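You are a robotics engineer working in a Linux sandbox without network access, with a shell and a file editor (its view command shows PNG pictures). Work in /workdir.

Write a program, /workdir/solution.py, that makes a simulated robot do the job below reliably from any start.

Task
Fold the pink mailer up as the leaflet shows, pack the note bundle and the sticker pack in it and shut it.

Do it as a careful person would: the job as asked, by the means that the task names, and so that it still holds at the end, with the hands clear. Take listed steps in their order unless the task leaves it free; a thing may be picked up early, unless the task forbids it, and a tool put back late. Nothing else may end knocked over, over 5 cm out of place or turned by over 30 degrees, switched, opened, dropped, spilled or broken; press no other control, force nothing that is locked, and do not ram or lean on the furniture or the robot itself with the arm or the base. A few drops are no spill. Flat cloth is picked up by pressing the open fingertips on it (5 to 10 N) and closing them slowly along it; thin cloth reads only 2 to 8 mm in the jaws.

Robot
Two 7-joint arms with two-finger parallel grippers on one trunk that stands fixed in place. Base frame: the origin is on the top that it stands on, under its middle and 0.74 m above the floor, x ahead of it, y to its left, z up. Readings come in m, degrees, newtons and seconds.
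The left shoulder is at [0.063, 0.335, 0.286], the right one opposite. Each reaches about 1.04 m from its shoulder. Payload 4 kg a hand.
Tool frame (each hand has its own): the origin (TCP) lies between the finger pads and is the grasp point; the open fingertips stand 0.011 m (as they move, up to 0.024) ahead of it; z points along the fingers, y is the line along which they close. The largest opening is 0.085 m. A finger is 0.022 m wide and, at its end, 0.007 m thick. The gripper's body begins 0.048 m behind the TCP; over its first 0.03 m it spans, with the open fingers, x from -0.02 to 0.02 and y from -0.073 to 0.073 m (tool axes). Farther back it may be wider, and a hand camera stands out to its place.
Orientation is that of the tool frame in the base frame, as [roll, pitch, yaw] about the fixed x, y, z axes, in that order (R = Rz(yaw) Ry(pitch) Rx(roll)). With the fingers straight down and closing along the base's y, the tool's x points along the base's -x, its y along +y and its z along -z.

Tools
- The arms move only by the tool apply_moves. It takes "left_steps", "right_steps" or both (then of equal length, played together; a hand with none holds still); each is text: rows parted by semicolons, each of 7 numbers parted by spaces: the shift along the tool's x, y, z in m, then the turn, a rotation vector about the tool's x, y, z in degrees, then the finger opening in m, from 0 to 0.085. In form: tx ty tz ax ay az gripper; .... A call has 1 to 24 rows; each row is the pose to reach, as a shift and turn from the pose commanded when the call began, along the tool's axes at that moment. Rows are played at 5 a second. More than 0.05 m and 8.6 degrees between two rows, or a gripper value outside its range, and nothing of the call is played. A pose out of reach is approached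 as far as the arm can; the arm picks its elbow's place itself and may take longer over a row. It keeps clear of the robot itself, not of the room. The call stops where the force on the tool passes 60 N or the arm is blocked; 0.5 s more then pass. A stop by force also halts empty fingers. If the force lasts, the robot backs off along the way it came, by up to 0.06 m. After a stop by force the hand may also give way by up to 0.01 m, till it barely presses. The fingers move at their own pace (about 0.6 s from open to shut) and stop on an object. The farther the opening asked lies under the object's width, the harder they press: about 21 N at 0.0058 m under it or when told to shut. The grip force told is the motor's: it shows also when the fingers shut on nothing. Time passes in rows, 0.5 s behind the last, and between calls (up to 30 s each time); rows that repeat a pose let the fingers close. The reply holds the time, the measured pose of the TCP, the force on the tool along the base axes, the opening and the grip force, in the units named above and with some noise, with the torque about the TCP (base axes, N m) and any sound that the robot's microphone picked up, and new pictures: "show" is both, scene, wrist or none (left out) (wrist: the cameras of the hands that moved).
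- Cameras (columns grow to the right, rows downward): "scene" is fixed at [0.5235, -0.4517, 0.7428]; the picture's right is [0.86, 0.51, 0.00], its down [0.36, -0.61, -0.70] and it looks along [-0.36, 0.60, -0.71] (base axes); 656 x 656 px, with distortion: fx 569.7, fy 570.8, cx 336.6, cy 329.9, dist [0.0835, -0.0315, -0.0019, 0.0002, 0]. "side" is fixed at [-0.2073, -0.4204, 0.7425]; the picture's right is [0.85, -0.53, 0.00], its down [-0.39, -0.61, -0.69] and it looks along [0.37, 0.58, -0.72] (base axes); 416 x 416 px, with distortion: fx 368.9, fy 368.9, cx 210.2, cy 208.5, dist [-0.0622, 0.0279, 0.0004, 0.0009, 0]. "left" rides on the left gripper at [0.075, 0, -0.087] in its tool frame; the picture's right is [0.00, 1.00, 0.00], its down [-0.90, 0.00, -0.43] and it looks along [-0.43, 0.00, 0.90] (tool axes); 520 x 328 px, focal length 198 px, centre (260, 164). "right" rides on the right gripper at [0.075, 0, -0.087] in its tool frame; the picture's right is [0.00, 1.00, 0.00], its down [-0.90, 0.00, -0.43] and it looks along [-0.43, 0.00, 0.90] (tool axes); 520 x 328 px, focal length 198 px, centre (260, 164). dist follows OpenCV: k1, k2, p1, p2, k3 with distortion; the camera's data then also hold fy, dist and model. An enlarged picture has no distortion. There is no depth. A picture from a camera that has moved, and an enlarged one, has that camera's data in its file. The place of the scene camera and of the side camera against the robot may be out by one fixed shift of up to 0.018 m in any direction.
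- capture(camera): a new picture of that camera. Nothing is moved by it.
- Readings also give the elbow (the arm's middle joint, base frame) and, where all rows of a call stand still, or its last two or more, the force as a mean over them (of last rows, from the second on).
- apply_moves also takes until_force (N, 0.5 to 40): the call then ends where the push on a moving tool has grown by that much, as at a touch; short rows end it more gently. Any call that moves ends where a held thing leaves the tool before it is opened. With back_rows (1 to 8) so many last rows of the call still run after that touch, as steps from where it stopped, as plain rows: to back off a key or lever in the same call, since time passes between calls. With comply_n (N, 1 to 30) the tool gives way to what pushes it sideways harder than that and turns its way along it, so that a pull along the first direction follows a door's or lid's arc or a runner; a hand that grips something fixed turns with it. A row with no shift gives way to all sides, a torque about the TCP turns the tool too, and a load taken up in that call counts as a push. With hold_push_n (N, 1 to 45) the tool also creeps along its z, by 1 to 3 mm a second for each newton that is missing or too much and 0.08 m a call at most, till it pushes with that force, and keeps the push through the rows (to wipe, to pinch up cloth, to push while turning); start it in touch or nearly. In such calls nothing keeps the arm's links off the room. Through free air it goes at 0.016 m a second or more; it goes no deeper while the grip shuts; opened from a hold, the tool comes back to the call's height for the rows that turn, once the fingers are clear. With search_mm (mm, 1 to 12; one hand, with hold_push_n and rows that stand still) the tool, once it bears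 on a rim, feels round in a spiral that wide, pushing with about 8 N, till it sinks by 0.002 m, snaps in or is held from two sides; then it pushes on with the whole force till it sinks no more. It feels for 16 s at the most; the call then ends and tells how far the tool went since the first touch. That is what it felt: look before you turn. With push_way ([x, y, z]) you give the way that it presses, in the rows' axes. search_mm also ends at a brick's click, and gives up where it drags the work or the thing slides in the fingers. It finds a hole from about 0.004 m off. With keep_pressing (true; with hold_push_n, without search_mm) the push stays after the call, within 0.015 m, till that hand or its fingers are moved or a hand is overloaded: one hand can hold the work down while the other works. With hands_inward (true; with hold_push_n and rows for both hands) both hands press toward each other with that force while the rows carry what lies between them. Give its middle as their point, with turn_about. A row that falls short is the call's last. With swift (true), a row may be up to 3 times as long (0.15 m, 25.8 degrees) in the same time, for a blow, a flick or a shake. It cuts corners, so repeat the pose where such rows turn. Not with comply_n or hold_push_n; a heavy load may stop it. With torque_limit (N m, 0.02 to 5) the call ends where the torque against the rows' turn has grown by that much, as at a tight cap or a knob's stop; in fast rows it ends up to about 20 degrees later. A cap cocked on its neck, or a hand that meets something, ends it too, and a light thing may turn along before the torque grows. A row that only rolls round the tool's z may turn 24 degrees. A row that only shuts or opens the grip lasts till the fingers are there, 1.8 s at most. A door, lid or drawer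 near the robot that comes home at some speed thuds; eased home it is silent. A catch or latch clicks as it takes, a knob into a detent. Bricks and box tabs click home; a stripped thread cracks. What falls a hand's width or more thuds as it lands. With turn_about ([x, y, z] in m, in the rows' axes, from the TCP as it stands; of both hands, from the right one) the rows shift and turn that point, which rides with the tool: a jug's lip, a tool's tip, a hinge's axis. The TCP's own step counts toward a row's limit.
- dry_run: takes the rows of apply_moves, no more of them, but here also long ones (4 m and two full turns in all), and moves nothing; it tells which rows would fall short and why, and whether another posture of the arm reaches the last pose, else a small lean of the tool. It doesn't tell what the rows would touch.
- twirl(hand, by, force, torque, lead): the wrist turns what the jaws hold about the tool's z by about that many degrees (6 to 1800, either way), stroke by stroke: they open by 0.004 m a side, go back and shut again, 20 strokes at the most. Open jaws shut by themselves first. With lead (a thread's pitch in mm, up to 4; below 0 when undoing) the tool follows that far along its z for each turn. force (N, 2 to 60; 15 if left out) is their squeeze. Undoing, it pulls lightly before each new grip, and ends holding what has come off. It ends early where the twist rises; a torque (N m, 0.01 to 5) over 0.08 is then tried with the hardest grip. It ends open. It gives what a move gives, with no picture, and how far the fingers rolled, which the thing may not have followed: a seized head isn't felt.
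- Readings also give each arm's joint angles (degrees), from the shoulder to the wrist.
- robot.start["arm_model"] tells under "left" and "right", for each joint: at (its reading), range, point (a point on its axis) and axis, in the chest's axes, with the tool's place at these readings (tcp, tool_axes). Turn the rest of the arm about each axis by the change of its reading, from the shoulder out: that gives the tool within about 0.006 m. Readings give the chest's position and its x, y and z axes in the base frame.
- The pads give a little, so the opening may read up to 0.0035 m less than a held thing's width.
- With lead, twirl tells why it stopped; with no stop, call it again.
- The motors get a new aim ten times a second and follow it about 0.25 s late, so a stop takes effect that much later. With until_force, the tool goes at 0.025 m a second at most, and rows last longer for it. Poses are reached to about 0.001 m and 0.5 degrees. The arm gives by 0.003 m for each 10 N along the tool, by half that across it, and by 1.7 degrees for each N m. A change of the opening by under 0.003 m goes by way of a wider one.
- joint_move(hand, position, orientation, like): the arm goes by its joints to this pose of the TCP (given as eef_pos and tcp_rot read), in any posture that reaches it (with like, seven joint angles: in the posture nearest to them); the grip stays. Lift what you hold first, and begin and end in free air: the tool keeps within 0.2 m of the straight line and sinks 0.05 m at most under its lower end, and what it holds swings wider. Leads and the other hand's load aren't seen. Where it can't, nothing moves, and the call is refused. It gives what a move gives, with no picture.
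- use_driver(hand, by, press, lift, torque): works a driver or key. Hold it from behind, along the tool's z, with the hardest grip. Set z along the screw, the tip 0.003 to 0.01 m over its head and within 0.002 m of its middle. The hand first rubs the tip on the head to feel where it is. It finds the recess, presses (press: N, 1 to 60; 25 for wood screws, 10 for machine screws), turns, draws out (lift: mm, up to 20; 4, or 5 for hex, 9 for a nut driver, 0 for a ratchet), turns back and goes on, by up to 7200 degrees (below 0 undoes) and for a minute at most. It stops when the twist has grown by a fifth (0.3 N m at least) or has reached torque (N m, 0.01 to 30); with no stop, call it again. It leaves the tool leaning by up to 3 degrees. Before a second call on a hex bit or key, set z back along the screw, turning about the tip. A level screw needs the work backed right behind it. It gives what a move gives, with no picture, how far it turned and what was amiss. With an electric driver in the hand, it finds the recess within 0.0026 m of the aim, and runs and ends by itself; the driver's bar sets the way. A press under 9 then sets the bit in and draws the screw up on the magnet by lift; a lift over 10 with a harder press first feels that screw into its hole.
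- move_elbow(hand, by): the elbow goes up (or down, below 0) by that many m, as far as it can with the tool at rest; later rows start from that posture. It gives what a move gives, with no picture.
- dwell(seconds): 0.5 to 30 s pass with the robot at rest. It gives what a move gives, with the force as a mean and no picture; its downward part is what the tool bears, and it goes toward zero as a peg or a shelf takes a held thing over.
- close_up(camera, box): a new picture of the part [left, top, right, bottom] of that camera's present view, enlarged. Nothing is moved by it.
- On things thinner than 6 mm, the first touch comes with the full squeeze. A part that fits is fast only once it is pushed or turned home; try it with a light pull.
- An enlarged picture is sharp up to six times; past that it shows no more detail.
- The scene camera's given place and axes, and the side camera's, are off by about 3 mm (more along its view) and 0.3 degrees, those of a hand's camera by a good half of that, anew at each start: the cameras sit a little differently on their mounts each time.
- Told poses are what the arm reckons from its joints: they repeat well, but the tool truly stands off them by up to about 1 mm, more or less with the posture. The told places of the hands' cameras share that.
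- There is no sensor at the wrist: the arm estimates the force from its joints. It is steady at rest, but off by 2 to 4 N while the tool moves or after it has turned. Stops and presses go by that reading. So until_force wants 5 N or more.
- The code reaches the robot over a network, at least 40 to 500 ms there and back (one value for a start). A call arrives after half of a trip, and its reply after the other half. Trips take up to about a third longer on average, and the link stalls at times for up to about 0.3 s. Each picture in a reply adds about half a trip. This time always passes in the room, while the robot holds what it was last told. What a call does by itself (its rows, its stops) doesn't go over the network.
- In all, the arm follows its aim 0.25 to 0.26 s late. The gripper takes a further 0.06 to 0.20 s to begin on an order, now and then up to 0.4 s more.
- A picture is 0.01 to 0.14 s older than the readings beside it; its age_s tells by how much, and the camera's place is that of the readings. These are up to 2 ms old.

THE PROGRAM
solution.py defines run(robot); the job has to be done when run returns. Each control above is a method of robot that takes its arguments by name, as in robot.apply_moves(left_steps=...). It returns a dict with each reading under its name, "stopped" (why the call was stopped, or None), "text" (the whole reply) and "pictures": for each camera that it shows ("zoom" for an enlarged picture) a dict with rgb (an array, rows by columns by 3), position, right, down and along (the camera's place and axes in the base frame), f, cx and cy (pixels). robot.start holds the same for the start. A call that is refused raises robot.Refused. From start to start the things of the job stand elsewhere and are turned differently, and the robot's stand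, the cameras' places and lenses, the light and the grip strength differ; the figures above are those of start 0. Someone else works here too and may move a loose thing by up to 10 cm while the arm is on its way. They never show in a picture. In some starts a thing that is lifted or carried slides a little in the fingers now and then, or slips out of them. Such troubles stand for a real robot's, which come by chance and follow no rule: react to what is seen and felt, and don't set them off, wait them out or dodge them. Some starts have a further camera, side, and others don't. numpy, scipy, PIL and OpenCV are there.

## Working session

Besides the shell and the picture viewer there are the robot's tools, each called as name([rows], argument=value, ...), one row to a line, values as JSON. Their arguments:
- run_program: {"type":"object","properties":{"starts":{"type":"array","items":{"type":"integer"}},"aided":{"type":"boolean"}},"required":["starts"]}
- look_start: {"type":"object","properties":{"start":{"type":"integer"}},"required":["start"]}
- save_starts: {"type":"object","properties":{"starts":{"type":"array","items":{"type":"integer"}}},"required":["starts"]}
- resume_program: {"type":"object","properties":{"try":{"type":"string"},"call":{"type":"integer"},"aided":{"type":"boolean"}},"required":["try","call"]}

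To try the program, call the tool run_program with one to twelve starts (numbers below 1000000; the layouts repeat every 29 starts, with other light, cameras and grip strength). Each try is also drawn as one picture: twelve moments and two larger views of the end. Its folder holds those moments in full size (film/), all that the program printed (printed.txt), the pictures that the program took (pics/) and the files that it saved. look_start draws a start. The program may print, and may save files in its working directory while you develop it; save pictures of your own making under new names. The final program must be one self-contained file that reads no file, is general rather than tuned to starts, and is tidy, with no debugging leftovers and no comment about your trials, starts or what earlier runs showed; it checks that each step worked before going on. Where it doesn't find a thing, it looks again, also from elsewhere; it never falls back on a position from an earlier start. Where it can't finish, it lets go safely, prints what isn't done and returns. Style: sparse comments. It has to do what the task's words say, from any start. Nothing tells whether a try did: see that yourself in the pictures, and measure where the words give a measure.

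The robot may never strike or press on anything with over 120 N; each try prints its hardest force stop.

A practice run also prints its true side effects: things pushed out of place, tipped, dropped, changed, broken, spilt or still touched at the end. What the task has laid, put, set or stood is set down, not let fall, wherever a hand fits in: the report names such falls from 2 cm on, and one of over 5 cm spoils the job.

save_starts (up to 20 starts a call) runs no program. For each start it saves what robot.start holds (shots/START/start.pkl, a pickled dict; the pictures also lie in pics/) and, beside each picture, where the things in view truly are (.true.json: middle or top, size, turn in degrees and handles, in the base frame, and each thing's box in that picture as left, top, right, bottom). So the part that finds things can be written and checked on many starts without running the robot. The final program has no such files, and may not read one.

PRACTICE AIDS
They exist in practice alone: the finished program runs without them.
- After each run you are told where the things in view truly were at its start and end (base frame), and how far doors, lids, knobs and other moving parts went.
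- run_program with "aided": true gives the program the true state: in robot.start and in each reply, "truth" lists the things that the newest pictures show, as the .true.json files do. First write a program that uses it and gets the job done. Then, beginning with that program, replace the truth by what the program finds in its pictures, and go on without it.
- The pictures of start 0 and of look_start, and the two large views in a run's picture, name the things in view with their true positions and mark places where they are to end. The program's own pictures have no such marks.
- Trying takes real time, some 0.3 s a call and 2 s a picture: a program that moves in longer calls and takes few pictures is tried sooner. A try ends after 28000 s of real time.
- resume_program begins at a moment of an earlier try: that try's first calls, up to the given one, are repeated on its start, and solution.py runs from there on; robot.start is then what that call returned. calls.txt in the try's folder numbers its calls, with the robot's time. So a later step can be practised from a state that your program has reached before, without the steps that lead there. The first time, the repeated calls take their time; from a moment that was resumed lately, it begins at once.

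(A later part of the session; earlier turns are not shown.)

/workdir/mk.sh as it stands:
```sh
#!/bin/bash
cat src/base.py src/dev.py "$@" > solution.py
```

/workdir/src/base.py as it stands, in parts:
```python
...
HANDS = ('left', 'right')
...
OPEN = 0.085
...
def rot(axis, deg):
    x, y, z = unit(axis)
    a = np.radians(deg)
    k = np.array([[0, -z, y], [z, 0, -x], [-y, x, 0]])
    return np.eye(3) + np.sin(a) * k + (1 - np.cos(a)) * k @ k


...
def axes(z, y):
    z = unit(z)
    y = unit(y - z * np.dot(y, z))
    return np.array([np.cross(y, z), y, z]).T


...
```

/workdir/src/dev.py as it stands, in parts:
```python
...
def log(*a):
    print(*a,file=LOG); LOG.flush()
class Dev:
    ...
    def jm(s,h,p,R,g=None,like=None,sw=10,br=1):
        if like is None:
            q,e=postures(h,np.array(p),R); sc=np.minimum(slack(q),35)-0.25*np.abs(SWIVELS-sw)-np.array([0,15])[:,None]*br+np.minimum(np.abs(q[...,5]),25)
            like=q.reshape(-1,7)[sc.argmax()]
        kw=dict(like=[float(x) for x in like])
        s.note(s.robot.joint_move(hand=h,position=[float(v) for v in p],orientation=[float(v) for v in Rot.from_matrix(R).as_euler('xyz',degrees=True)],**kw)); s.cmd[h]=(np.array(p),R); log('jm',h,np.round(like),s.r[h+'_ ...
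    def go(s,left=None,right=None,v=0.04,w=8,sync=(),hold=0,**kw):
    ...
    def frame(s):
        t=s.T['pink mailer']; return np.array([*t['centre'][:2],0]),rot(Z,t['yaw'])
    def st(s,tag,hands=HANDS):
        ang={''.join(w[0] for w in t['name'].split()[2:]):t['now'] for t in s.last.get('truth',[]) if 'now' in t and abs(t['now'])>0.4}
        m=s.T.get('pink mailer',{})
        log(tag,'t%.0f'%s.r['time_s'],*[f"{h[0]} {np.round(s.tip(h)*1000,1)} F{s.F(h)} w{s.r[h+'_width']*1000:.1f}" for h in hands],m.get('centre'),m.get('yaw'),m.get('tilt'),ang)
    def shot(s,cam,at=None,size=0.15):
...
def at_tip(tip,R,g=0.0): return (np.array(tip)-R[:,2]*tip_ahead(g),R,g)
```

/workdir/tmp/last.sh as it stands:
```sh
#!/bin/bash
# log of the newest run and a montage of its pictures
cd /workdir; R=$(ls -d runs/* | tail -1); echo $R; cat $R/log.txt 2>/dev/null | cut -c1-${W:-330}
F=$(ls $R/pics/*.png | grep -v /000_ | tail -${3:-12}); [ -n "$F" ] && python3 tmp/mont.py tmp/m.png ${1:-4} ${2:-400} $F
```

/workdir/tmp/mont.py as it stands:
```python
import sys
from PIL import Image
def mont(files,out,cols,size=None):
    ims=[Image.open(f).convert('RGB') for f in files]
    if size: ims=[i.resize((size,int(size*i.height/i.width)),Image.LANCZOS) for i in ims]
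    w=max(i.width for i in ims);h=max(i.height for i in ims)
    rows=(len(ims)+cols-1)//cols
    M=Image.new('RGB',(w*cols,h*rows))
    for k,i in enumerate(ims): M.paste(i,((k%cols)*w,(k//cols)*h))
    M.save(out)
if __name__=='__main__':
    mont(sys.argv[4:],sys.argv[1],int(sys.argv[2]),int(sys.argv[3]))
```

resume_program(try="008_start6", call=16, aided=true)

```text
start 6: the program ran to its end; ended at 144 s after 25 calls; force stops 0; side effects: wj mailer is still touched; picture: runs/009_start6/film.png
truly, at the start (base frame, m): pink mailer middle [0.279, 0.023, 0.001], turned 69.0 degrees; note bundle middle [0.199, -0.245, 0.009], turned 1.0 degrees; pink mailer inside top [0.275, 0.024, 0.002], turned 69.0 degrees; sticker pack middle [0.155, 0.344, 0.009], turned 3.0 degrees; pink mailer left front ear middle [0.318, -0.108, 0.001], turned to -0.0 degrees (shut 90.0, open 0.0); pink mailer front wall middle [0.358, -0.007, 0.001], turned to 0.0 degrees (shut 90.0, open 0.0); pink mailer right inner wall middle [0.342, 0.187, 0.001], turned to 0.0 degrees (shut 90.0, open 0.0); pink mailer right wall top middle [0.331, 0.158, 0.001], turned to 0.0 degrees (shut 90.0, open 0.0); pink mailer right front ear middle [0.395, 0.094, 0.001], turned to -0.0 degrees (shut 90.0, open 0.0); pink mailer left outer wall middle [0.238, -0.084, 0.001], turned to -0.0 degrees (shut 90.0, open 0.0); pink mailer left wall top middle [0.227, -0.113, 0.001], turned to 0.0 degrees (shut 90.0, open 0.0); pink mailer right outer wall middle [0.32, 0.13, 0.001], turned to -0.0 degrees (shut 90.0, open 0.0); pink mailer left inner wall middle [0.216, -0.141, 0.001], turned to 0.0 degrees (shut 90.0, open 0.0); pink mailer right back ear middle [0.241, 0.154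, 0.001], turned to 0.0 degrees (shut 90.0, open 0.0); pink mailer left back ear middle [0.163, -0.048, 0.001], turned to 0.0 degrees (shut 90.0, open 0.0); pink mailer back wall middle [0.2, 0.053, 0.001], turned to -0.0 degrees (shut 90.0, open 0.0)
truly, at the end (base frame, m): pink mailer middle [0.28, 0.022, 0.001], turned 69.0 degrees; note bundle middle [0.199, -0.245, 0.009], turned 1.0 degrees; pink mailer inside top [0.276, 0.023, 0.002], turned 69.0 degrees; sticker pack middle [0.155, 0.344, 0.009], turned 3.0 degrees; pink mailer back wall middle [0.201, 0.052, 0.001], turned to 0.1 degrees (shut 90.0, open 0.0); pink mailer front wall middle [0.335, 0.001, 0.029], turned to 84.4 degrees (shut 90.0, open 0.0); pink mailer left back ear middle [0.164, -0.05, 0.001], turned to 0.1 degrees (shut 90.0, open 0.0); pink mailer left outer wall middle [0.239, -0.085, 0.001], turned to 0.0 degrees (shut 90.0, open 0.0); pink mailer left front ear middle [0.296, -0.1, 0.028], turned to -0.7 degrees (shut 90.0, open 0.0); pink mailer left wall top middle [0.228, -0.114, 0.001], turned to -0.0 degrees (shut 90.0, open 0.0); pink mailer lid middle [0.123, 0.082, 0.001], turned to -0.1 degrees (shut 90.0, open 0.0); pink mailer right back ear middle [0.241, 0.152, 0.001], turned to 0.1 degrees (shut 90.0, open 0.0); pink mailer right outer wall middle [0.321, 0.128, 0.001], turned to 0.0 degrees (shut 90.0, open 0.0); pink mailer left lid wing middle [0.086, -0.01, 0.001], turned to -0.0 degrees (shut 90.0, open 0.0); pink mailer right front ear middle [0.374, 0.101, 0.028], turned to -0.7 degrees (shut 90.0, open 0.0); pink mailer left inner wall middle [0.217, -0.143, 0.001], turned to -0.0 degrees (shut 90.0, open 0.0)
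truly, parts that move: pink mailer left front ear turns from 90 (shut) to 0 (open) degrees: -0 at the start, -8 to -0 on the way, -0.7 at the end; pink mailer front wall turns from 90 (shut) to 0 (open) degrees: 0 at the start, 0 to 141.7 on the way, 84.4 at the end; pink mailer right inner wall turns from 90 (shut) to 0 (open) degrees: 0 at the start, 0 to 0 on the way, 0 at the end; pink mailer right wall top turns from 90 (shut) to 0 (open) degrees: 0 at the start, 0 to 0 on the way, 0 at the end; pink mailer right front ear turns from 90 (shut) to 0 (open) degrees: -0 at the start, -8 to -0 on the way, -0.7 at the end; pink mailer left outer wall turns from 90 (shut) to 0 (open) degrees: -0 at the start, -0 to 0.2 on the way, 0 at the end; pink mailer left wall top turns from 90 (shut) to 0 (open) degrees: 0 at the start, 0 to 0 on the way, -0 at the end; pink mailer right outer wall turns from 90 (shut) to 0 (open) degrees: -0 at the start, -0 to 0.1 on the way, 0 at the end
```

```bash
cd /workdir; tmp/last.sh 2 520
```

```text
runs/009_start6
   >> ['stopped in row 2 (left hand): the held thing left the tool; the commanded pose is now the measured one']
press t38 l [234.3   9.4   2.6] F[-2.4  1.2 24.8] w72.8 r [373.  -45.   53.8] F[-0.9 -5.7  1. ] w0.0 [0.279, 0.023, 0.001] 69.0 0 {'fw': 21.6}
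under t40 r [385.2 -49.8   1.7] F[-1.8 -7.3 -0.6] w0.0 [0.279, 0.023, 0.001] 69.0 0 {'fw': 21.6}
a70 t42 r [343.6 -33.8  33. ] F[ 5.3 -8.2  0.1] w0.0 [0.279, 0.023, 0.002] 69.0 1 {'fw': 67.7, 'bw': 1.1}
rel t45 r [384.5 -50.3  20.3] F[-3.3 -6.7  1. ] w0.0 [0.279, 0.023, 0.001] 69.0 0 {'fw': 32.7}
a90 t47 r [330.4 -28.8  34.5] F[ 4.6 -5.5  0.9] w0.0 [0.279, 0.023, 0.001] 69.0 0 {'fw': 90.3}
rel t50 r [384.9 -49.5  20.2] F[ 0.  -5.5  0. ] w0.0 [0.279, 0.023, 0.001] 69.0 0 {'fw': 45.3}
a90 t53 r [329.7 -28.6  34.4] F[ 5.1 -6.2  4.8] w0.0 [0.279, 0.023, 0.001] 69.0 0 {'fw': 91.1}
rel t55 r [384.3 -50.   19.8] F[ 0.1 -6.6  1.3] w0.0 [0.279, 0.023, 0.001] 69.0 0 {'fw': 48.1}
a90 t58 r [329.9 -28.7  34.7] F[ 5.5 -6.7  0.2] w0.0 [0.279, 0.023, 0.001] 69.0 0 {'fw': 91.2}
rel t60 r [384.8 -50.1  19.5] F[-0.1 -4.1  1.2] w0.0 [0.279, 0.022, 0.001] 69.0 0 {'fw': 49.8}
a90 t63 r [329.5 -28.4  34.8] F[ 3.2 -6.4  1.8] w0.0 [0.279, 0.022, 0.001] 69.0 0 {'fw': 92.0}
dwell t79 r [329.6 -28.3  34.8] F[ 3.6 -8.2  2.6] w0.0 [0.279, 0.022, 0.001] 69.0 0 {'fw': 92.0}
rel t81 r [385.  -49.1  19.7] F[-0.8 -5.6  0.1] w0.0 [0.279, 0.022, 0.001] 69.0 0 {'fw': 53.2}
a110 t84 r [316.7 -23.5  32.4] F[ 3.8 -5.7  0.4] w0.0 [0.279, 0.022, 0.001] 69.0 0 {'fw': 112.4}
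rel t87 r [384.5 -49.7  19.6] F[-2.6 -5.9  1. ] w0.0 [0.279, 0.022, 0.001] 69.0 0 {'fw': 58.8}
a130 t90 r [305.3 -19.2  24.9] F[ 3.9 -6.   3.8] w0.0 [0.28, 0.022, 0.001] 69.0 0 {'fw': 133.0}
rel t94 r [384.8 -49.7  19.4] F[-0.4 -4.9  0.1] w0.0 [0.28, 0.022, 0.001] 69.0 0 {'fw': 68.3}
a140 t97 r [301.7 -17.8  21. ] F[ 6.  -7.9  6. ] w0.0 [0.28, 0.022, 0.001] 69.0 0 {'fw': 140.9, 'lfe': -6.0, 'rfe': -6.0}
rel t101 r [384.9 -49.8  19.7] F[-1.7 -5.3  0.5] w0.0 [0.28, 0.022, 0.001] 69.0 0 {'fw': 75.2, 'lfe': -0.8, 'rfe': -0.8}
a140 t104 r [301.7 -17.6  20.9] F[ 5.3 -7.7  7.5] w0.0 [0.28, 0.022, 0.001] 69.0 0 {'fw': 141.1, 'lfe': -6.2, 'rfe': -6.2}
dwell t120 r [301.4 -17.6  20.6] F[ 4.2 -8.2  6.3] w0.0 [0.28, 0.022, 0.001] 69.0 0 {'fw': 141.7, 'lfe': -8.0, 'rfe': -8.0}
rel t123 r [384.9 -49.3  19.8] F[-0.8 -6.  -0.2] w0.0 [0.28, 0.022, 0.001] 69.0 0 {'fw': 84.4, 'lfe': -0.7, 'rfe': -0.7}
dwell t144 [0.28, 0.022, 0.001] 69.0 0 {'fw': 84.4, 'lfe': -0.7, 'rfe': -0.7}
```

```bash
cd /workdir
cat > exp/e4.py <<'E'
def run(robot):
    import time; t0=time.time()
    d=Dev(robot); log(time.strftime('%X'))
    c,M=d.frame(); ex,ey=M[:,0],M[:,1]
    R=axes(-Z,ex)
    if R[0,0]>0: R=R@rot(Z,180)
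    d.jm('left',[0.35,0.33,0.3],d.cmd['left'][1])
    d.jm('right',*at_tip(c+0.1*Z,R,OPEN))
    d.go(right=at_tip(c+0.006*Z,R,OPEN),sync=HANDS); d.shot('right'); d.st('over',['right'])
    z=-0.0005*Z
    d.go(right=at_tip(c+z,R,OPEN),hold=1); d.st('press',['right'])
    c1=np.array([0.2 if ey[0]<0 else 0.13,-0.03,0])
    d.go(right=at_tip(c1+z,R,OPEN),v=0.015); d.st('moved',['right'])
    for a in (15,30,45):
        d.go(right=at_tip(c1+z,rot(Z,a*np.sign(ey[0]))@R,OPEN),w=4); d.st('turn%d'%a,['right']); log(d.r['right_moment'])
    z=-0.003*Z
    for a in (45,30,0):
        d.go(right=at_tip(c1+z,rot(Z,a*np.sign(ey[0]))@R,OPEN),w=4); d.st('turn%d'%a,['right']); log(d.r['right_moment'])
    for y in (0.03,0):
        d.go(right=at_tip(c1+z+y*Y,R,OPEN),v=0.01); d.st('moved',['right'])
    log(time.time()-t0,time.strftime('%X'))
E
./mk.sh exp/e4.py
```

```text
(no output)
```

run_program(starts=[14,9,3], aided=true)

```text
start 14: the program ran to its end; ended at 34 s after 14 calls; force stops 0; side effects: wj mailer is still touched; wj mailer left side is still touched; picture: runs/010_start14/film.png
truly, at the start (base frame, m): pink mailer middle [0.192, 0.043, 0.001], turned 91.0 degrees; note bundle middle [0.097, -0.192, 0.009], turned -105.0 degrees; pink mailer inside top [0.188, 0.043, 0.002], turned 91.0 degrees; sticker pack middle [0.293, 0.305, 0.009], turned 49.0 degrees; pink mailer left front ear middle [0.276, -0.063, 0.001], turned to -0.0 degrees (shut 90.0, open 0.0); pink mailer front wall middle [0.276, 0.045, 0.001], turned to 0.0 degrees (shut 90.0, open 0.0); pink mailer left outer wall middle [0.194, -0.071, 0.001], turned to -0.0 degrees (shut 90.0, open 0.0); pink mailer left wall top middle [0.194, -0.102, 0.001], turned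 to 0.0 degrees (shut 90.0, open 0.0); pink mailer left inner wall middle [0.195, -0.132, 0.001], turned to 0.0 degrees (shut 90.0, open 0.0); pink mailer right front ear middle [0.272, 0.153, 0.001], turned to -0.0 degrees (shut 90.0, open 0.0)
truly, at the end (base frame, m): pink mailer middle [0.195, 0.018, 0.001], turned 91.0 degrees; note bundle middle [0.097, -0.192, 0.009], turned -105.0 degrees; pink mailer inside top [0.191, 0.018, 0.002], turned 91.0 degrees; sticker pack middle [0.293, 0.305, 0.009], turned 49.0 degrees; pink mailer left outer wall middle [0.196, -0.096, 0.001], turned to 0.0 degrees (shut 90.0, open 0.0); pink mailer front wall middle [0.279, 0.019, 0.001], turned to 0.2 degrees (shut 90.0, open 0.0); pink mailer back wall middle [0.11, 0.017, 0.001], turned to 0.0 degrees (shut 90.0, open 0.0); pink mailer left front ear middle [0.279, -0.089, 0.001], turned to 0.2 degrees (shut 90.0, open 0.0); pink mailer left wall top middle [0.197, -0.127, 0.001], turned to 0.0 degrees (shut 90.0, open 0.0); pink mailer left back ear middle [0.113, -0.091, 0.001], turned to 0.3 degrees (shut 90.0, open 0.0); pink mailer left inner wall middle [0.197, -0.157, 0.001], turned to 0.0 degrees (shut 90.0, open 0.0); pink mailer right outer wall middle [0.193, 0.133, 0.001], turned to 0.1 degrees (shut 90.0, open 0.0); pink mailer right front ear middle [0.276, 0.127, 0.001], turned to 0.0 degrees (shut 90.0, open 0.0); pink mailer right back ear middle [0.11, 0.125, 0.001], turned to 0.3 degrees (shut 90.0, open 0.0); pink mailer lid middle [0.027, 0.016, 0.001], turned to -0.0 degrees (shut 90.0, open 0.0); pink mailer left lid wing middle [0.026, -0.083, 0.001], turned to 0.1 degrees (shut 90.0, open 0.0)
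truly, parts that move: pink mailer left front ear turns from 90 (shut) to 0 (open) degrees: -0 at the start, -0 to 0.2 on the way, 0.2 at the end; pink mailer front wall turns from 90 (shut) to 0 (open) degrees: 0 at the start, 0 to 0.2 on the way, 0.2 at the end; pink mailer left outer wall turns from 90 (shut) to 0 (open) degrees: -0 at the start, -0 to -0 on the way, 0 at the end; pink mailer left wall top turns from 90 (shut) to 0 (open) degrees: 0 at the start, 0 to 0 on the way, 0 at the end; pink mailer left inner wall turns from 90 (shut) to 0 (open) degrees: 0 at the start, 0 to 0 on the way, 0 at the end; pink mailer right front ear turns from 90 (shut) to 0 (open) degrees: -0 at the start, -0 to -0 on the way, 0 at the end; pink mailer right inner wall turns from 90 (shut) to 0 (open) degrees: 0 at the start, 0 to 0 on the way, 0 at the end; pink mailer right wall top turns from 90 (shut) to 0 (open) degrees: 0 at the start, 0 to 0 on the way, -0 at the end

start 9: the program ran to its end; ended at 35 s after 14 calls; force stops 0; side effects: wj mailer is still touched; wj mailer front is still touched; wj mailer left front ear is still touched; wj mailer left side is still touched; picture: runs/010_start9/film.png
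truly, at the start (base frame, m): pink mailer middle [0.158, 0.135, 0.001], turned 51.0 degrees; note bundle middle [0.036, -0.139, 0.009], turned -117.0 degrees; pink mailer inside top [0.154, 0.138, 0.002], turned 51.0 degrees; sticker pack middle [0.167, 0.364, 0.009], turned -114.0 degrees; pink mailer right front ear middle [0.29, 0.168, 0.001], turned to -0.0 degrees (shut 90.0, open 0.0); pink mailer front wall middle [0.223, 0.083, 0.001], turned to 0.0 degrees (shut 90.0, open 0.0); pink mailer right wall top middle [0.248, 0.249, 0.001], turned to 0.0 degrees (shut 90.0, open 0.0); pink mailer right outer wall middle [0.229, 0.225, 0.001], turned to -0.0 degrees (shut 90.0, open 0.0); pink mailer right inner wall middle [0.267, 0.273, 0.001], turned to 0.0 degrees (shut 90.0, open 0.0); pink mailer left front ear middle [0.155, -0.001, 0.001], turned to -0.0 degrees (shut 90.0, open 0.0)
truly, at the end (base frame, m): pink mailer middle [0.199, 0.047, 0.001], turned 50.0 degrees; note bundle middle [0.033, -0.143, 0.009], turned -120.0 degrees; pink mailer inside top [0.196, 0.05, 0.002], turned 50.0 degrees; sticker pack middle [0.167, 0.364, 0.009], turned -114.0 degrees; pink mailer left front ear middle [0.194, -0.089, 0.001], turned to 0.0 degrees (shut 90.0, open 0.0); pink mailer front wall middle [0.264, -0.006, 0.001], turned to 0.1 degrees (shut 90.0, open 0.0); pink mailer left outer wall middle [0.126, -0.041, 0.001], turned to 0.0 degrees (shut 90.0, open 0.0); pink mailer left wall top middle [0.106, -0.064, 0.001], turned to 0.3 degrees (shut 90.0, open 0.0); pink mailer left inner wall middle [0.087, -0.088, 0.001], turned to 0.2 degrees (shut 90.0, open 0.0); pink mailer left back ear middle [0.066, 0.017, 0.001], turned to 0.1 degrees (shut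 90.0, open 0.0); pink mailer back wall middle [0.134, 0.101, 0.001], turned to -0.1 degrees (shut 90.0, open 0.0); pink mailer right front ear middle [0.332, 0.077, 0.001], turned to 0.0 degrees (shut 90.0, open 0.0); pink mailer right outer wall middle [0.272, 0.135, 0.001], turned to 0.0 degrees (shut 90.0, open 0.0); pink mailer right wall top middle [0.292, 0.159, 0.001], turned to 0.0 degrees (shut 90.0, open 0.0); pink mailer right back ear middle [0.204, 0.183, 0.001], turned to 0.4 degrees (shut 90.0, open 0.0); pink mailer left lid wing middle [0.005, 0.08, 0.001], turned to 0.2 degrees (shut 90.0, open 0.0)
truly, parts that move: pink mailer right front ear turns from 90 (shut) to 0 (open) degrees: -0 at the start, -0 to -0 on the way, 0 at the end; pink mailer front wall turns from 90 (shut) to 0 (open) degrees: 0 at the start, 0 to 0.1 on the way, 0.1 at the end; pink mailer right wall top turns from 90 (shut) to 0 (open) degrees: 0 at the start, 0 to 0 on the way, 0 at the end; pink mailer right outer wall turns from 90 (shut) to 0 (open) degrees: -0 at the start, -0 to -0 on the way, 0 at the end; pink mailer right inner wall turns from 90 (shut) to 0 (open) degrees: 0 at the start, 0 to 0 on the way, 0 at the end; pink mailer left front ear turns from 90 (shut) to 0 (open) degrees: -0 at the start, -0 to 0.1 on the way, 0 at the end; pink mailer right back ear turns from 90 (shut) to 0 (open) degrees: 0 at the start, 0 to 0.4 on the way, 0.4 at the end; pink mailer right lid wing turns from 90 (shut) to 0 (open) degrees: 0 at the start, 0 to 0 on the way, 0 at the end

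start 3: the program ran to its end; ended at 26 s after 14 calls; force stops 0; side effects: wj mailer is still touched; picture: runs/010_start3/film.png
truly, at the start (base frame, m): pink mailer middle [0.133, -0.026, 0.001], turned -81.0 degrees; note bundle middle [0.23, 0.253, 0.009], turned -2.0 degrees; pink mailer inside top [0.137, -0.025, 0.002], turned -81.0 degrees; sticker pack middle [0.27, -0.215, 0.009], turned 0.0 degrees; leaflet middle [0.52, -0.096, 0.133], turned -91.0 degrees; pink mailer left lid wing middle [0.286, 0.097, 0.001], turned to 0.0 degrees (shut 90.0, open 0.0); pink mailer tuck flap middle [0.378, 0.011, 0.001], turned to -0.0 degrees (shut 90.0, open 0.0); pink mailer right lid wing middle [0.316, -0.098, 0.001], turned to 0.0 degrees (shut 90.0, open 0.0); pink mailer lid middle [0.299, -0.001, 0.001], turned to -0.0 degrees (shut 90.0, open 0.0); pink mailer left back ear middle [0.199, 0.094, 0.001], turned to 0.0 degrees (shut 90.0, open 0.0); pink mailer right back ear middle [0.231, -0.12, 0.001], turned to 0.0 degrees (shut 90.0, open 0.0); pink mailer back wall middle [0.217, -0.013, 0.001], turned to -0.0 degrees (shut 90.0, open 0.0); pink mailer right inner wall middle [0.159, -0.199, 0.001], turned to 0.0 degrees (shut 90.0, open 0.0); pink mailer left inner wall middle [0.107, 0.148, 0.001], turned to 0.0 degrees (shut 90.0, open 0.0); pink mailer left wall top middle [0.112, 0.118, 0.001], turned to 0.0 degrees (shut 90.0, open 0.0); pink mailer left outer wall middle [0.116, 0.088, 0.001], turned to -0.0 degrees (shut 90.0, open 0.0)
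truly, at the end (base frame, m): pink mailer middle [0.132, -0.024, 0.001], turned -81.0 degrees; note bundle middle [0.23, 0.253, 0.009], turned -2.0 degrees; pink mailer inside top [0.136, -0.023, 0.002], turned -81.0 degrees; sticker pack middle [0.27, -0.215, 0.009], turned 0.0 degrees; pink mailer front wall middle [0.049, -0.036, 0.001], turned to 0.2 degrees (shut 90.0, open 0.0); pink mailer back wall middle [0.216, -0.011, 0.001], turned to 0.0 degrees (shut 90.0, open 0.0); pink mailer right outer wall middle [0.149, -0.137, 0.001], turned to 0.1 degrees (shut 90.0, open 0.0); pink mailer left outer wall middle [0.115, 0.089, 0.001], turned to 0.2 degrees (shut 90.0, open 0.0); pink mailer right front ear middle [0.066, -0.143, 0.001], turned to 0.2 degrees (shut 90.0, open 0.0); pink mailer right back ear middle [0.23, -0.118, 0.001], turned to 0.1 degrees (shut 90.0, open 0.0); pink mailer left front ear middle [0.034, 0.07, 0.001], turned to 0.4 degrees (shut 90.0, open 0.0); pink mailer left back ear middle [0.198, 0.096, 0.001], turned to 0.5 degrees (shut 90.0, open 0.0); pink mailer right wall top middle [0.154, -0.167, 0.001], turned to -0.1 degrees (shut 90.0, open 0.0); pink mailer left wall top middle [0.11, 0.12, 0.001], turned to -0.0 degrees (shut 90.0, open 0.0); pink mailer lid middle [0.298, 0.002, 0.001], turned to -0.0 degrees (shut 90.0, open 0.0); pink mailer right inner wall middle [0.159, -0.197, 0.001], turned to -0.0 degrees (shut 90.0, open 0.0)
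truly, parts that move: pink mailer left lid wing turns from 90 (shut) to 0 (open) degrees: 0 at the start, 0 to 0 on the way, 0 at the end; pink mailer tuck flap turns from 90 (shut) to 0 (open) degrees: -0 at the start, -0 to -0 on the way, -0 at the end; pink mailer right lid wing turns from 90 (shut) to 0 (open) degrees: 0 at the start, 0 to 0 on the way, 0 at the end; pink mailer lid turns from 90 (shut) to 0 (open) degrees: -0 at the start, -0 to -0 on the way, -0 at the end; pink mailer left back ear turns from 90 (shut) to 0 (open) degrees: 0 at the start, 0 to 0.5 on the way, 0.5 at the end; pink mailer right back ear turns from 90 (shut) to 0 (open) degrees: 0 at the start, 0 to 0.1 on the way, 0.1 at the end; pink mailer back wall turns from 90 (shut) to 0 (open) degrees: -0 at the start, -0 to -0 on the way, 0 at the end; pink mailer right inner wall turns from 90 (shut) to 0 (open) degrees: 0 at the start, 0 to 0 on the way, -0 at the end
```

```bash
cd /workdir; cat runs/01[012]*/log.txt | grep -v ^jm | cut -c1-150
```

```text
21:38:43
over t20 r [192.7  43.5   5.4] F[0.  0.4 1.5] w85.1 [0.192, 0.043, 0.001] 91.0 0 {}
press t21 r [192.7  43.3   2.6] F[-0.5 -1.   9.6] w85.5 [0.192, 0.043, 0.001] 91.0 0 {}
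moved t23 r [200.6 -25.7   2.6] F[0.7 1.5 9.8] w86.6 [0.196, 0.013, 0.001] 90.0 0 {}
turn15 t24 r [200.4 -27.8   2.2] F[-0.2 -0.1  7.3] w85.8 [0.197, 0.013, 0.001] 89.0 0 {}
[-0.09, 0.03, 0.07]
turn30 t26 r [200.7 -27.8   2.2] F[-0.8  3.   6.6] w85.8 [0.197, 0.013, 0.001] 89.0 0 {}
[-0.21, -0.19, 0.16]
turn45 t27 r [200.6 -28.2   2.5] F[-1.5  0.6  7.7] w86.6 [0.197, 0.013, 0.001] 89.0 0 {}
[-0.2, -0.44, 0.06]
turn45 t28 r [200.9 -28.2   1.9] F[-1.9  0.3 12.7] w86.9 [0.197, 0.013, 0.001] 89.0 0 {}
[-0.18, -0.41, -0.01]
turn30 t29 r [201.4 -28.3   1.6] F[ 0.7 -0.6 10.9] w87.3 [0.197, 0.013, 0.001] 89.0 0 {}
[-0.11, -0.03, -0.48]
turn0 t32 r [200.7 -28.1   0.5] F[ 1.  -0.5  8.5] w87.3 [0.197, 0.013, 0.001] 89.0 0 {}
[0.03, 0.18, -0.28]
   >> ['stopped in row 3 (right hand): the held thing left the tool; the commanded pose is now the measured one']
moved t33 r [200.4  -9.8   2.3] F[ 1.4 -0.2  5.6] w85.5 [0.195, 0.024, 0.001] 91.0 0 {}
moved t34 r [200.8 -24.2   2.3] F[ 0.3  4.8 13.8] w86.6 [0.195, 0.018, 0.001] 91.0 0 {}
61.33898949623108 21:39:45
21:38:40
over t12 r [133.  -26.1   6. ] F[ 1.1 -0.8  1.1] w85.3 [0.133, -0.026, 0.001] -81.0 0 {}
press t14 r [133.  -26.1   1.9] F[-0.8 -2.9  6.4] w85.7 [0.133, -0.026, 0.001] -81.0 0 {}
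moved t14 r [131.1 -27.6   1.8] F[4.3 1.  5.6] w85.7 [0.132, -0.026, 0.001] -81.0 0 {}
turn15 t16 r [130.2 -29.2   1.9] F[2.7 0.5 5.5] w85.7 [0.131, -0.027, 0.001] -81.0 0 {}
[-0.13, 0.32, 0.0]
turn30 t17 r [130.  -29.3   1.9] F[ 2.8 -0.4  5.6] w85.7 [0.131, -0.027, 0.001] -81.0 0 {}
[0.14, 0.28, -0.15]
turn45 t19 r [129.7 -28.9   1.8] F[0.7 0.4 5.8] w85.7 [0.131, -0.027, 0.001] -81.0 0 {}
[0.18, 0.12, -0.05]
turn45 t20 r [129.7 -28.9   1.7] F[ 0.6 -0.7 14.6] w86.0 [0.131, -0.027, 0.001] -81.0 0 {}
[0.24, 0.18, -0.03]
turn30 t21 r [129.9 -29.1   0.9] F[ 0.8 -0.5 10.4] w87.1 [0.131, -0.027, 0.001] -81.0 0 {}
[-0.1, 0.0, 0.41]
turn0 t24 r [129.5 -29.1   0.3] F[0.3 0.5 7.6] w87.1 [0.131, -0.027, 0.001] -81.0 0 {}
[0.03, 0.12, 0.18]
moved t25 r [129.1  -2.2   1.2] F[-1.  -5.5 10.4] w87.1 [0.132, -0.015, 0.001] -82.0 0 {}
moved t26 r [130.3 -26.    1.6] F[1.3 6.  6.5] w86.4 [0.132, -0.024, 0.001] -81.0 0 {'lbe': 0.5}
47.66994333267212 21:39:27
21:38:42
over t21 r [158.6 134.6   5.9] F[ 1.1  0.7 -1.8] w85.3 [0.158, 0.135, 0.001] 51.0 0 {}
press t22 r [158.2 135.3   1.9] F[-0.6 -0.1  5. ] w85.3 [0.158, 0.135, 0.001] 51.0 0 {}
moved t25 r [199.1 -27.1   1.9] F[-0.2  3.4  5.1] w86.1 [0.199, 0.047, 0.001] 46.0 0 {}
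turn15 t26 r [200.5 -28.8   1.8] F[0.6 2.7 4.7] w86.1 [0.209, 0.044, 0.001] 40.0 0 {}
[-0.45, 0.37, 0.29]
turn30 t28 r [200.  -29.2   2. ] F[2.1 1.6 3.6] w86.1 [0.215, 0.042, 0.001] 36.0 0 {}
[-0.39, 0.61, 0.15]
turn45 t29 r [200.6 -29.    1.7] F[1.  2.9 3.6] w86.1 [0.218, 0.041, 0.001] 34.0 0 {}
[-0.57, 0.58, 0.14]
turn45 t30 r [200.3 -29.    1.5] F[1.7 1.1 9. ] w86.8 [0.218, 0.041, 0.001] 34.0 0 {}
[-0.55, 0.67, 0.3]
turn30 t31 r [200.1 -29.1   1.5] F[0.6 1.2 7.3] w86.8 [0.216, 0.042, 0.001] 36.0 0 {}
[-0.48, 0.68, -0.18]
turn0 t33 r [199.4 -29.7   0.1] F[-0.8  1.   6.6] w87.1 [0.199, 0.045, 0.001] 50.0 0 {}
[-0.26, 0.22, -0.08]
moved t34 r [200.7  -1.8  -0.4] F[ 2.  -4.9  7.2] w87.6 [0.196, 0.06, 0.001] 50.0 0 {}
moved t35 r [199.7 -27.4   0.3] F[-0.6  4.9  5.3] w86.8 [0.199, 0.047, 0.001] 50.0 0 {}
65.17277026176453 21:39:48
```

```bash
cd /workdir
cat > exp/e5.py <<'E'
def run(robot):
    d=Dev(robot)
    c,M=d.frame(); ex,ey=M[:,0],M[:,1]
    W=lambda x,y,z: c+M@np.array([x,y,z])/1000
    RL=rot(ex,-8)@axes(-Z,ex)
    if RL[:,0]@ey<0: RL=RL@rot(Z,180)
    RR=axes(-Z,ex)
    if RR[:,0]@ey>0: RR=RR@rot(Z,180)
    x=-30
    d.jm('right',*at_tip(W(x,-130,100),RR))
    d.jm('left',*at_tip(W(0,22,100),RL))
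    d.go(left=at_tip(W(0,22,8),RL,0),right=at_tip(W(x,-130,8),RR),sync=HANDS,hold=3); d.st('over')
    d.go(left=d.cmd['left'],hold=8,hold_push_n=30,keep_pressing=True); d.st('press')
    d.go(right=at_tip(W(x,-128,-0.8),RR))
    def arc(a,r): return at_tip(W(x,-56-11-r*np.cos(np.radians(a)),r*np.sin(np.radians(a))),RR)
    d.go(right=[at_tip(W(x,-119,-0.8),RR)]*2+[arc(a,52) for a in (5,10,20,30,40,50)],v=0.005); d.shot('scene',W(0,-50,0),0.15); d.st('a50')
    def arc2(a,r,t): return at_tip(W(x,-56-r*np.cos(np.radians(a))-11*np.cos(np.radians(t)),max(2,r*np.sin(np.radians(a))-11*np.sin(np.radians(t)))),rot(ex,t)@RR)
    d.go(right=[at_tip(W(x,-128,40),RR),at_tip(W(x,-128,2),RR),at_tip(W(x,-119,2),RR)],v=0.02); d.st('under',['right'])
    d.go(right=[arc2(b,42,min(30,b/3)) for b in range(30,141,10)],hold=20); d.st('a140',['right'])
    d.go(right=[arc2(b,42,min(30,b/3)) for b in range(140,50,-20)]+[at_tip(W(x,-100,70),RR),at_tip(W(-65,-35,70),RR)]); d.st('rel',['right'])
    R2=rot(ey,-12)@RR
    d.go(right=at_tip(W(-65,-35,42),R2))
    for y in (-56,-63,-72):
        d.go(right=at_tip(W(-65,y,42),R2),v=0.01,hold=15); d.st('out',['right'])
        d.go(right=at_tip(W(-65,-38,42),R2),v=0.01); d.st('rel',['right'])
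    d.go(right=[at_tip(W(-65,-38,70),R2),at_tip(W(-125,-95,70),R2),at_tip(W(-125,-95,12),R2)])
    d.go(left=[at_tip(W(0,22,20),RL),at_tip(W(65,22,8),rot(ey,10)@RL)],sync=['left'])
    d.go(left=d.cmd['left'],hold=8,hold_push_n=30,keep_pressing=True); d.st('press')
    def ear(a,r=38):
        a=np.radians(a); return at_tip(W(-83.5-r*np.cos(a)-7*np.sin(a),-58+r*np.sin(a)-11*np.cos(a)*1.2,12),RR)
    d.go(right=[ear(a) for a in range(0,91,15)]); d.st('ear90',['right'])
    d.go(right=[ear(a) for a in range(105,151,15)]); d.st('ear150',['right'])
    d.go(right=ear(150),hold=12); d.shot('scene',W(0,-50,0),0.15); d.st('ear150',['right'])
    d.go(right=[ear(a) for a in range(135,30,-25)]+[at_tip(W(-125,-60,90),RR)]); d.st('rel',['right'])
    d.go(left=[at_tip(W(65,22,100),RL),at_tip([0.3,0.2,0.2],RL)],right=at_tip(W(-35,-60,90),RR,0.05),sync=['left'])
    d.go(right=[at_tip(W(-35,-60,28),RR,0.05),at_tip(W(-35,-56,28),RR,0)],hold=5); d.st('grip',['right'])
    p,R=d.cmd['right']
    def mv(dx,a): return (c+dx+rot(Z,a)@(p-c),rot(Z,a)@R)
    d.go(right=mv(np.array([-0.06,0,0]),-40)); d.st('turn',['right'])
    d.go(right=mv(np.array([-0.08,0.04,0]),-69)); d.st('turn',['right'])
    d.go(right=mv(np.array([-0.115,0.04,0]),-69),v=0.005,until_force=12); d.shot('scene',[0.1,0,0.05],0.15); d.st('post',['right'])
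    d.shot('side',[0.05,0,0.05],0.15)
    d.go(right=mv(np.array([-0.06,0,0]),-40)); d.go(right=(*d.cmd['right'],0.03),hold=4); p,R=d.cmd['right']; d.go(right=(p+0.1*Z,R))
    RA=axes(-Z,-Y)
    d.jm('right',[0.25,-0.12,0.16],RA); d.jm('left',[0.25,0.12,0.16],RA)
    for y in (0.085,0.078,0.072,0.066):
        d.go(left=([0.25,y,0.16],RA,0),right=([0.25,-y,0.16],RA,0),hold=3); d.st('near')
E
./mk.sh exp/e5.py
```

```text
(no output)
```

run_program(starts=[6], aided=true)

```text
start 6: the program ran to its end; ended at 103 s after 42 calls; force stops 0; side effects: none; picture: runs/011_start6/film.png
truly, at the start (base frame, m): pink mailer middle [0.279, 0.023, 0.001], turned 69.0 degrees; note bundle middle [0.199, -0.245, 0.009], turned 1.0 degrees; pink mailer inside top [0.275, 0.024, 0.002], turned 69.0 degrees; sticker pack middle [0.155, 0.344, 0.009], turned 3.0 degrees; pink mailer left front ear middle [0.318, -0.108, 0.001], turned to -0.0 degrees (shut 90.0, open 0.0); pink mailer front wall middle [0.358, -0.007, 0.001], turned to 0.0 degrees (shut 90.0, open 0.0); pink mailer right inner wall middle [0.342, 0.187, 0.001], turned to 0.0 degrees (shut 90.0, open 0.0); pink mailer right wall top middle [0.331, 0.158, 0.001], turned to 0.0 degrees (shut 90.0, open 0.0); pink mailer right front ear middle [0.395, 0.094, 0.001], turned to -0.0 degrees (shut 90.0, open 0.0); pink mailer left outer wall middle [0.238, -0.084, 0.001], turned to -0.0 degrees (shut 90.0, open 0.0); pink mailer left wall top middle [0.227, -0.113, 0.001], turned to 0.0 degrees (shut 90.0, open 0.0); pink mailer right outer wall middle [0.32, 0.13, 0.001], turned to -0.0 degrees (shut 90.0, open 0.0); pink mailer left inner wall middle [0.216, -0.141, 0.001], turned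 to 0.0 degrees (shut 90.0, open 0.0); pink mailer right back ear middle [0.241, 0.154, 0.001], turned to 0.0 degrees (shut 90.0, open 0.0); pink mailer left back ear middle [0.163, -0.048, 0.001], turned to 0.0 degrees (shut 90.0, open 0.0); pink mailer back wall middle [0.2, 0.053, 0.001], turned to -0.0 degrees (shut 90.0, open 0.0)
truly, at the end (base frame, m): pink mailer middle [0.178, 0.074, 0.001], turned 48.0 degrees; note bundle middle [0.199, -0.245, 0.009], turned 1.0 degrees; pink mailer inside top [0.175, 0.077, 0.002], turned 48.0 degrees; sticker pack middle [0.164, 0.383, 0.009], turned 3.0 degrees; pink mailer front wall middle [0.233, 0.024, 0.022], turned to 49.8 degrees (shut 90.0, open 0.0); pink mailer right front ear middle [0.305, 0.105, 0.021], turned to -0.8 degrees (shut 90.0, open 0.0); pink mailer left front ear middle [0.156, -0.033, 0.036], turned to 65.0 degrees (shut 90.0, open 0.0); pink mailer right outer wall middle [0.255, 0.159, 0.001], turned to 0.0 degrees (shut 90.0, open 0.0); pink mailer right wall top middle [0.276, 0.182, 0.001], turned to 0.0 degrees (shut 90.0, open 0.0); pink mailer right inner wall middle [0.296, 0.204, 0.001], turned to 0.0 degrees (shut 90.0, open 0.0); pink mailer back wall middle [0.115, 0.131, 0.002], turned to -0.3 degrees (shut 90.0, open 0.0); pink mailer right back ear middle [0.189, 0.21, 0.002], turned to 0.1 degrees (shut 90.0, open 0.0); pink mailer left outer wall middle [0.101, -0.01, 0.001], turned to 0.1 degrees (shut 90.0, open 0.0); pink mailer left wall top middle [0.08, -0.033, 0.001], turned to -0.1 degrees (shut 90.0, open 0.0); pink mailer left inner wall middle [0.059, -0.055, 0.001], turned to -0.1 degrees (shut 90.0, open 0.0); pink mailer left back ear middle [0.044, 0.05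, 0.002], turned to 0.0 degrees (shut 90.0, open 0.0)
truly, parts that move: pink mailer left front ear turns from 90 (shut) to 0 (open) degrees: -0 at the start, -4.8 to 135.2 on the way, 65 at the end; pink mailer front wall turns from 90 (shut) to 0 (open) degrees: 0 at the start, 0 to 140 on the way, 49.8 at the end; pink mailer right inner wall turns from 90 (shut) to 0 (open) degrees: 0 at the start, 0 to 0 on the way, 0 at the end; pink mailer right wall top turns from 90 (shut) to 0 (open) degrees: 0 at the start, 0 to 0 on the way, 0 at the end; pink mailer right front ear turns from 90 (shut) to 0 (open) degrees: -0 at the start, -4.8 to -0 on the way, -0.8 at the end; pink mailer left outer wall turns from 90 (shut) to 0 (open) degrees: -0 at the start, -0 to 0.2 on the way, 0.1 at the end; pink mailer left wall top turns from 90 (shut) to 0 (open) degrees: 0 at the start, -0.1 to 0 on the way, -0.1 at the end; pink mailer right outer wall turns from 90 (shut) to 0 (open) degrees: -0 at the start, -0 to 0.1 on the way, 0 at the end
```

```bash
cd /workdir; tmp/last.sh 4 400
```

```text
runs/011_start6
jm right [ 27.  30. -19. 105.  13.  47. -73.] [28.4, 30.7, -16.5, 104.4, 11.4, 46.6, -71.4]
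jm left [ 40.  21. -27. 125.  27.  34. 114.] [38.7, 21.7, -28.4, 124.2, 29.2, 33.9, 112.1]
over t17 l [257.4  31.2   8.5] F[-0.1 -1.9 -1.2] w0.0 r [389.9 -52.3   8.3] F[-1.3 -5.2  0.3] w0.0 [0.279, 0.023, 0.001] 69.0 0 {}
press t19 l [258.4  32.    2.4] F[-3.1  4.3 30.9] w0.0 r [390.  -52.3   8.5] F[-1.5 -5.9  0.7] w0.0 [0.279, 0.023, 0.001] 69.0 0 {}
a50 t23 l [258.4  31.9   2.4] F[-2.3  2.8 27.9] w0.0 r [366.1 -42.7  42.6] F[  5.9 -10.3   4. ] w0.0 [0.279, 0.023, 0.001] 69.0 0 {'fw': 49.0}
under t25 r [381.2 -48.4   2.3] F[ 1.2 -7.9 -0.1] w0.0 [0.279, 0.023, 0.001] 69.0 0 {'fw': 20.4}
a140 t33 r [300.6 -17.   22.4] F[ 3.1 -7.   4.7] w0.0 [0.279, 0.023, 0.001] 69.0 0 {'fw': 140.0, 'lfe': -4.8, 'rfe': -4.8}
rel t35 r [288.5 -50.   70.6] F[ 0.8 -8.1  0.3] w0.0 [0.279, 0.023, 0.001] 69.0 0 {'lfe': -0.9, 'fw': 80.5, 'rfe': -0.9}
out t41 r [308.2 -57.5  42.5] F[ 0.7 -6.9  1.7] w0.0 [0.279, 0.023, 0.001] 69.0 0 {'lfe': -0.9, 'fw': 74.2, 'rfe': -0.9}
rel t42 r [291.4 -51.7  42.5] F[-1.3 -3.7  0.9] w0.0 [0.279, 0.022, 0.001] 69.0 0 {'lfe': -0.9, 'fw': 74.2, 'rfe': -0.9}
out t46 r [314.6 -59.7  42.2] F[-1.3 -6.6  3.1] w0.0 [0.279, 0.022, 0.001] 69.0 0 {'lfe': -0.9, 'fw': 65.9, 'rfe': -0.9}
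rel t47 r [291.6 -51.8  42.5] F[-0.6 -5.7  0.2] w0.0 [0.279, 0.022, 0.001] 69.0 0 {'lfe': -0.9, 'fw': 65.9, 'rfe': -0.9}
out t51 r [323.2 -63.3  42.8] F[ 0.8 -6.   1.6] w0.0 [0.279, 0.022, 0.001] 69.0 0 {'lfe': -0.9, 'fw': 56.2, 'rfe': -0.9}
rel t53 r [290.9 -51.5  42.7] F[ 2.5 -6.7  1.4] w0.0 [0.279, 0.022, 0.001] 69.0 0 {'lfe': -0.9, 'fw': 64.0, 'rfe': -0.9}
press t58 l [282.3  86.3   2.5] F[-5.8 -3.5 34.3] w0.0 r [ 323.3 -128.    12.6] F[ 0.  -7.1  0.5] w0.0 [0.286, 0.038, 0.001] 69.0 0 {'lfe': -0.8, 'fw': 64.5, 'rfe': -0.8}
ear90 t60 r [265.  -68.3  12.2] F[ 0.1 -7.7 -0.2] w0.0 [0.287, 0.038, 0.001] 69.0 0 {'lfe': 77.8, 'fw': 90.6, 'rfe': -0.8}
ear150 t62 r [285.6 -37.4  11.7] F[ 1.  -7.3  1.7] w0.0 [0.287, 0.038, 0.001] 69.0 0 {'lfe': 135.2, 'fw': 80.8, 'rfe': -0.8}
ear150 t65 r [285.4 -37.3  11.8] F[-1.4 -5.4  1.8] w0.0 [0.287, 0.038, 0.001] 69.0 0 {'lfe': 134.4, 'fw': 79.5, 'rfe': -0.8}
rel t67 r [ 290.9 -115.    90.5] F[-0.3 -6.2  1.3] w0.0 [0.287, 0.038, 0.001] 69.0 0 {'fw': 79.0, 'lfe': 75.4, 'rfe': -0.8}
grip t72 r [318.8 -29.7  28.4] F[ 0.2 -7.8  1.3] w0.0 [0.249, 0.076, 0.003] 61.0 2 {'lfe': 65.6, 'fw': 29.7, 'rfe': -0.8, 'bw': -1.6}
   >> ['stopped in row 5 (right hand): the held thing left the tool; the commanded pose is now the measured one']
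turn t73 r [240.6 -39.6  28. ] F[ 1.3 -4.4  1. ] w0.0 [0.217, 0.086, 0.002] 40.0 1 {'lfe': 65.6, 'fw': 29.3, 'rfe': -0.8, 'bw': -1.3}
turn t75 r [164.4   7.4  28.4] F[ 3.2 -4.3  1.6] w0.0 [0.176, 0.126, 0.002] 28.0 1 {'lfe': 65.6, 'fw': 29.4, 'rfe': -0.8, 'bw': -1.0}
post t77 r [129.8   7.   28.2] F[-1.9 -0.9  2.2] w0.0 [0.155, 0.124, 0.002] 23.0 1 {'lfe': 65.6, 'fw': 29.2, 'rfe': -0.8, 'bw': -1.0}
jm right [ 11.  12. -43. 128.  12.  44. -62.] [11.5, 13.8, -42.6, 126.9, 13.6, 43.5, -63.2]
jm left [ 11.  12. -43. 128.  12.  44. -62.] [11.8, 13.9, -42.2, 126.7, 13.6, 43.7, -63.1]
near t99 l [249.7  85.  135. ] F[-4.7  2.9  3.2] w0.0 r [249.8 -85.1 135.3] F[-3.4 -3.   0.1] w0.0 [0.178, 0.074, 0.001] 48.0 0 {'rfe': -0.8, 'fw': 49.8, 'lfe': 65.0}
near t100 l [249.7  77.9 136.2] F[-4.3  3.7  1.9] w0.0 r [250.2 -78.3 135.4] F[-4.8 -1.2 -2.3] w0.0 [0.178, 0.074, 0.001] 48.0 0 {'fw': 49.8, 'rfe': -0.8, 'lfe': 65.0}
near t102 l [250.1  72.1 135.6] F[-3.3  3.6  2.6] w0.0 r [249.8 -72.  135.7] F[-4.  -3.2  1.6] w0.0 [0.178, 0.074, 0.001] 48.0 0 {'fw': 49.8, 'rfe': -0.8, 'lfe': 65.0}
near t103 l [249.6  65.9 135.7] F[-4.2  3.5  2.7] w0.0 r [249.9 -66.2 135.4] F[-3.3 -0.1 -1.2] w0.0 [0.178, 0.074, 0.001] 48.0 0 {'fw': 49.8, 'rfe': -0.8, 'lfe': 65.0}
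```

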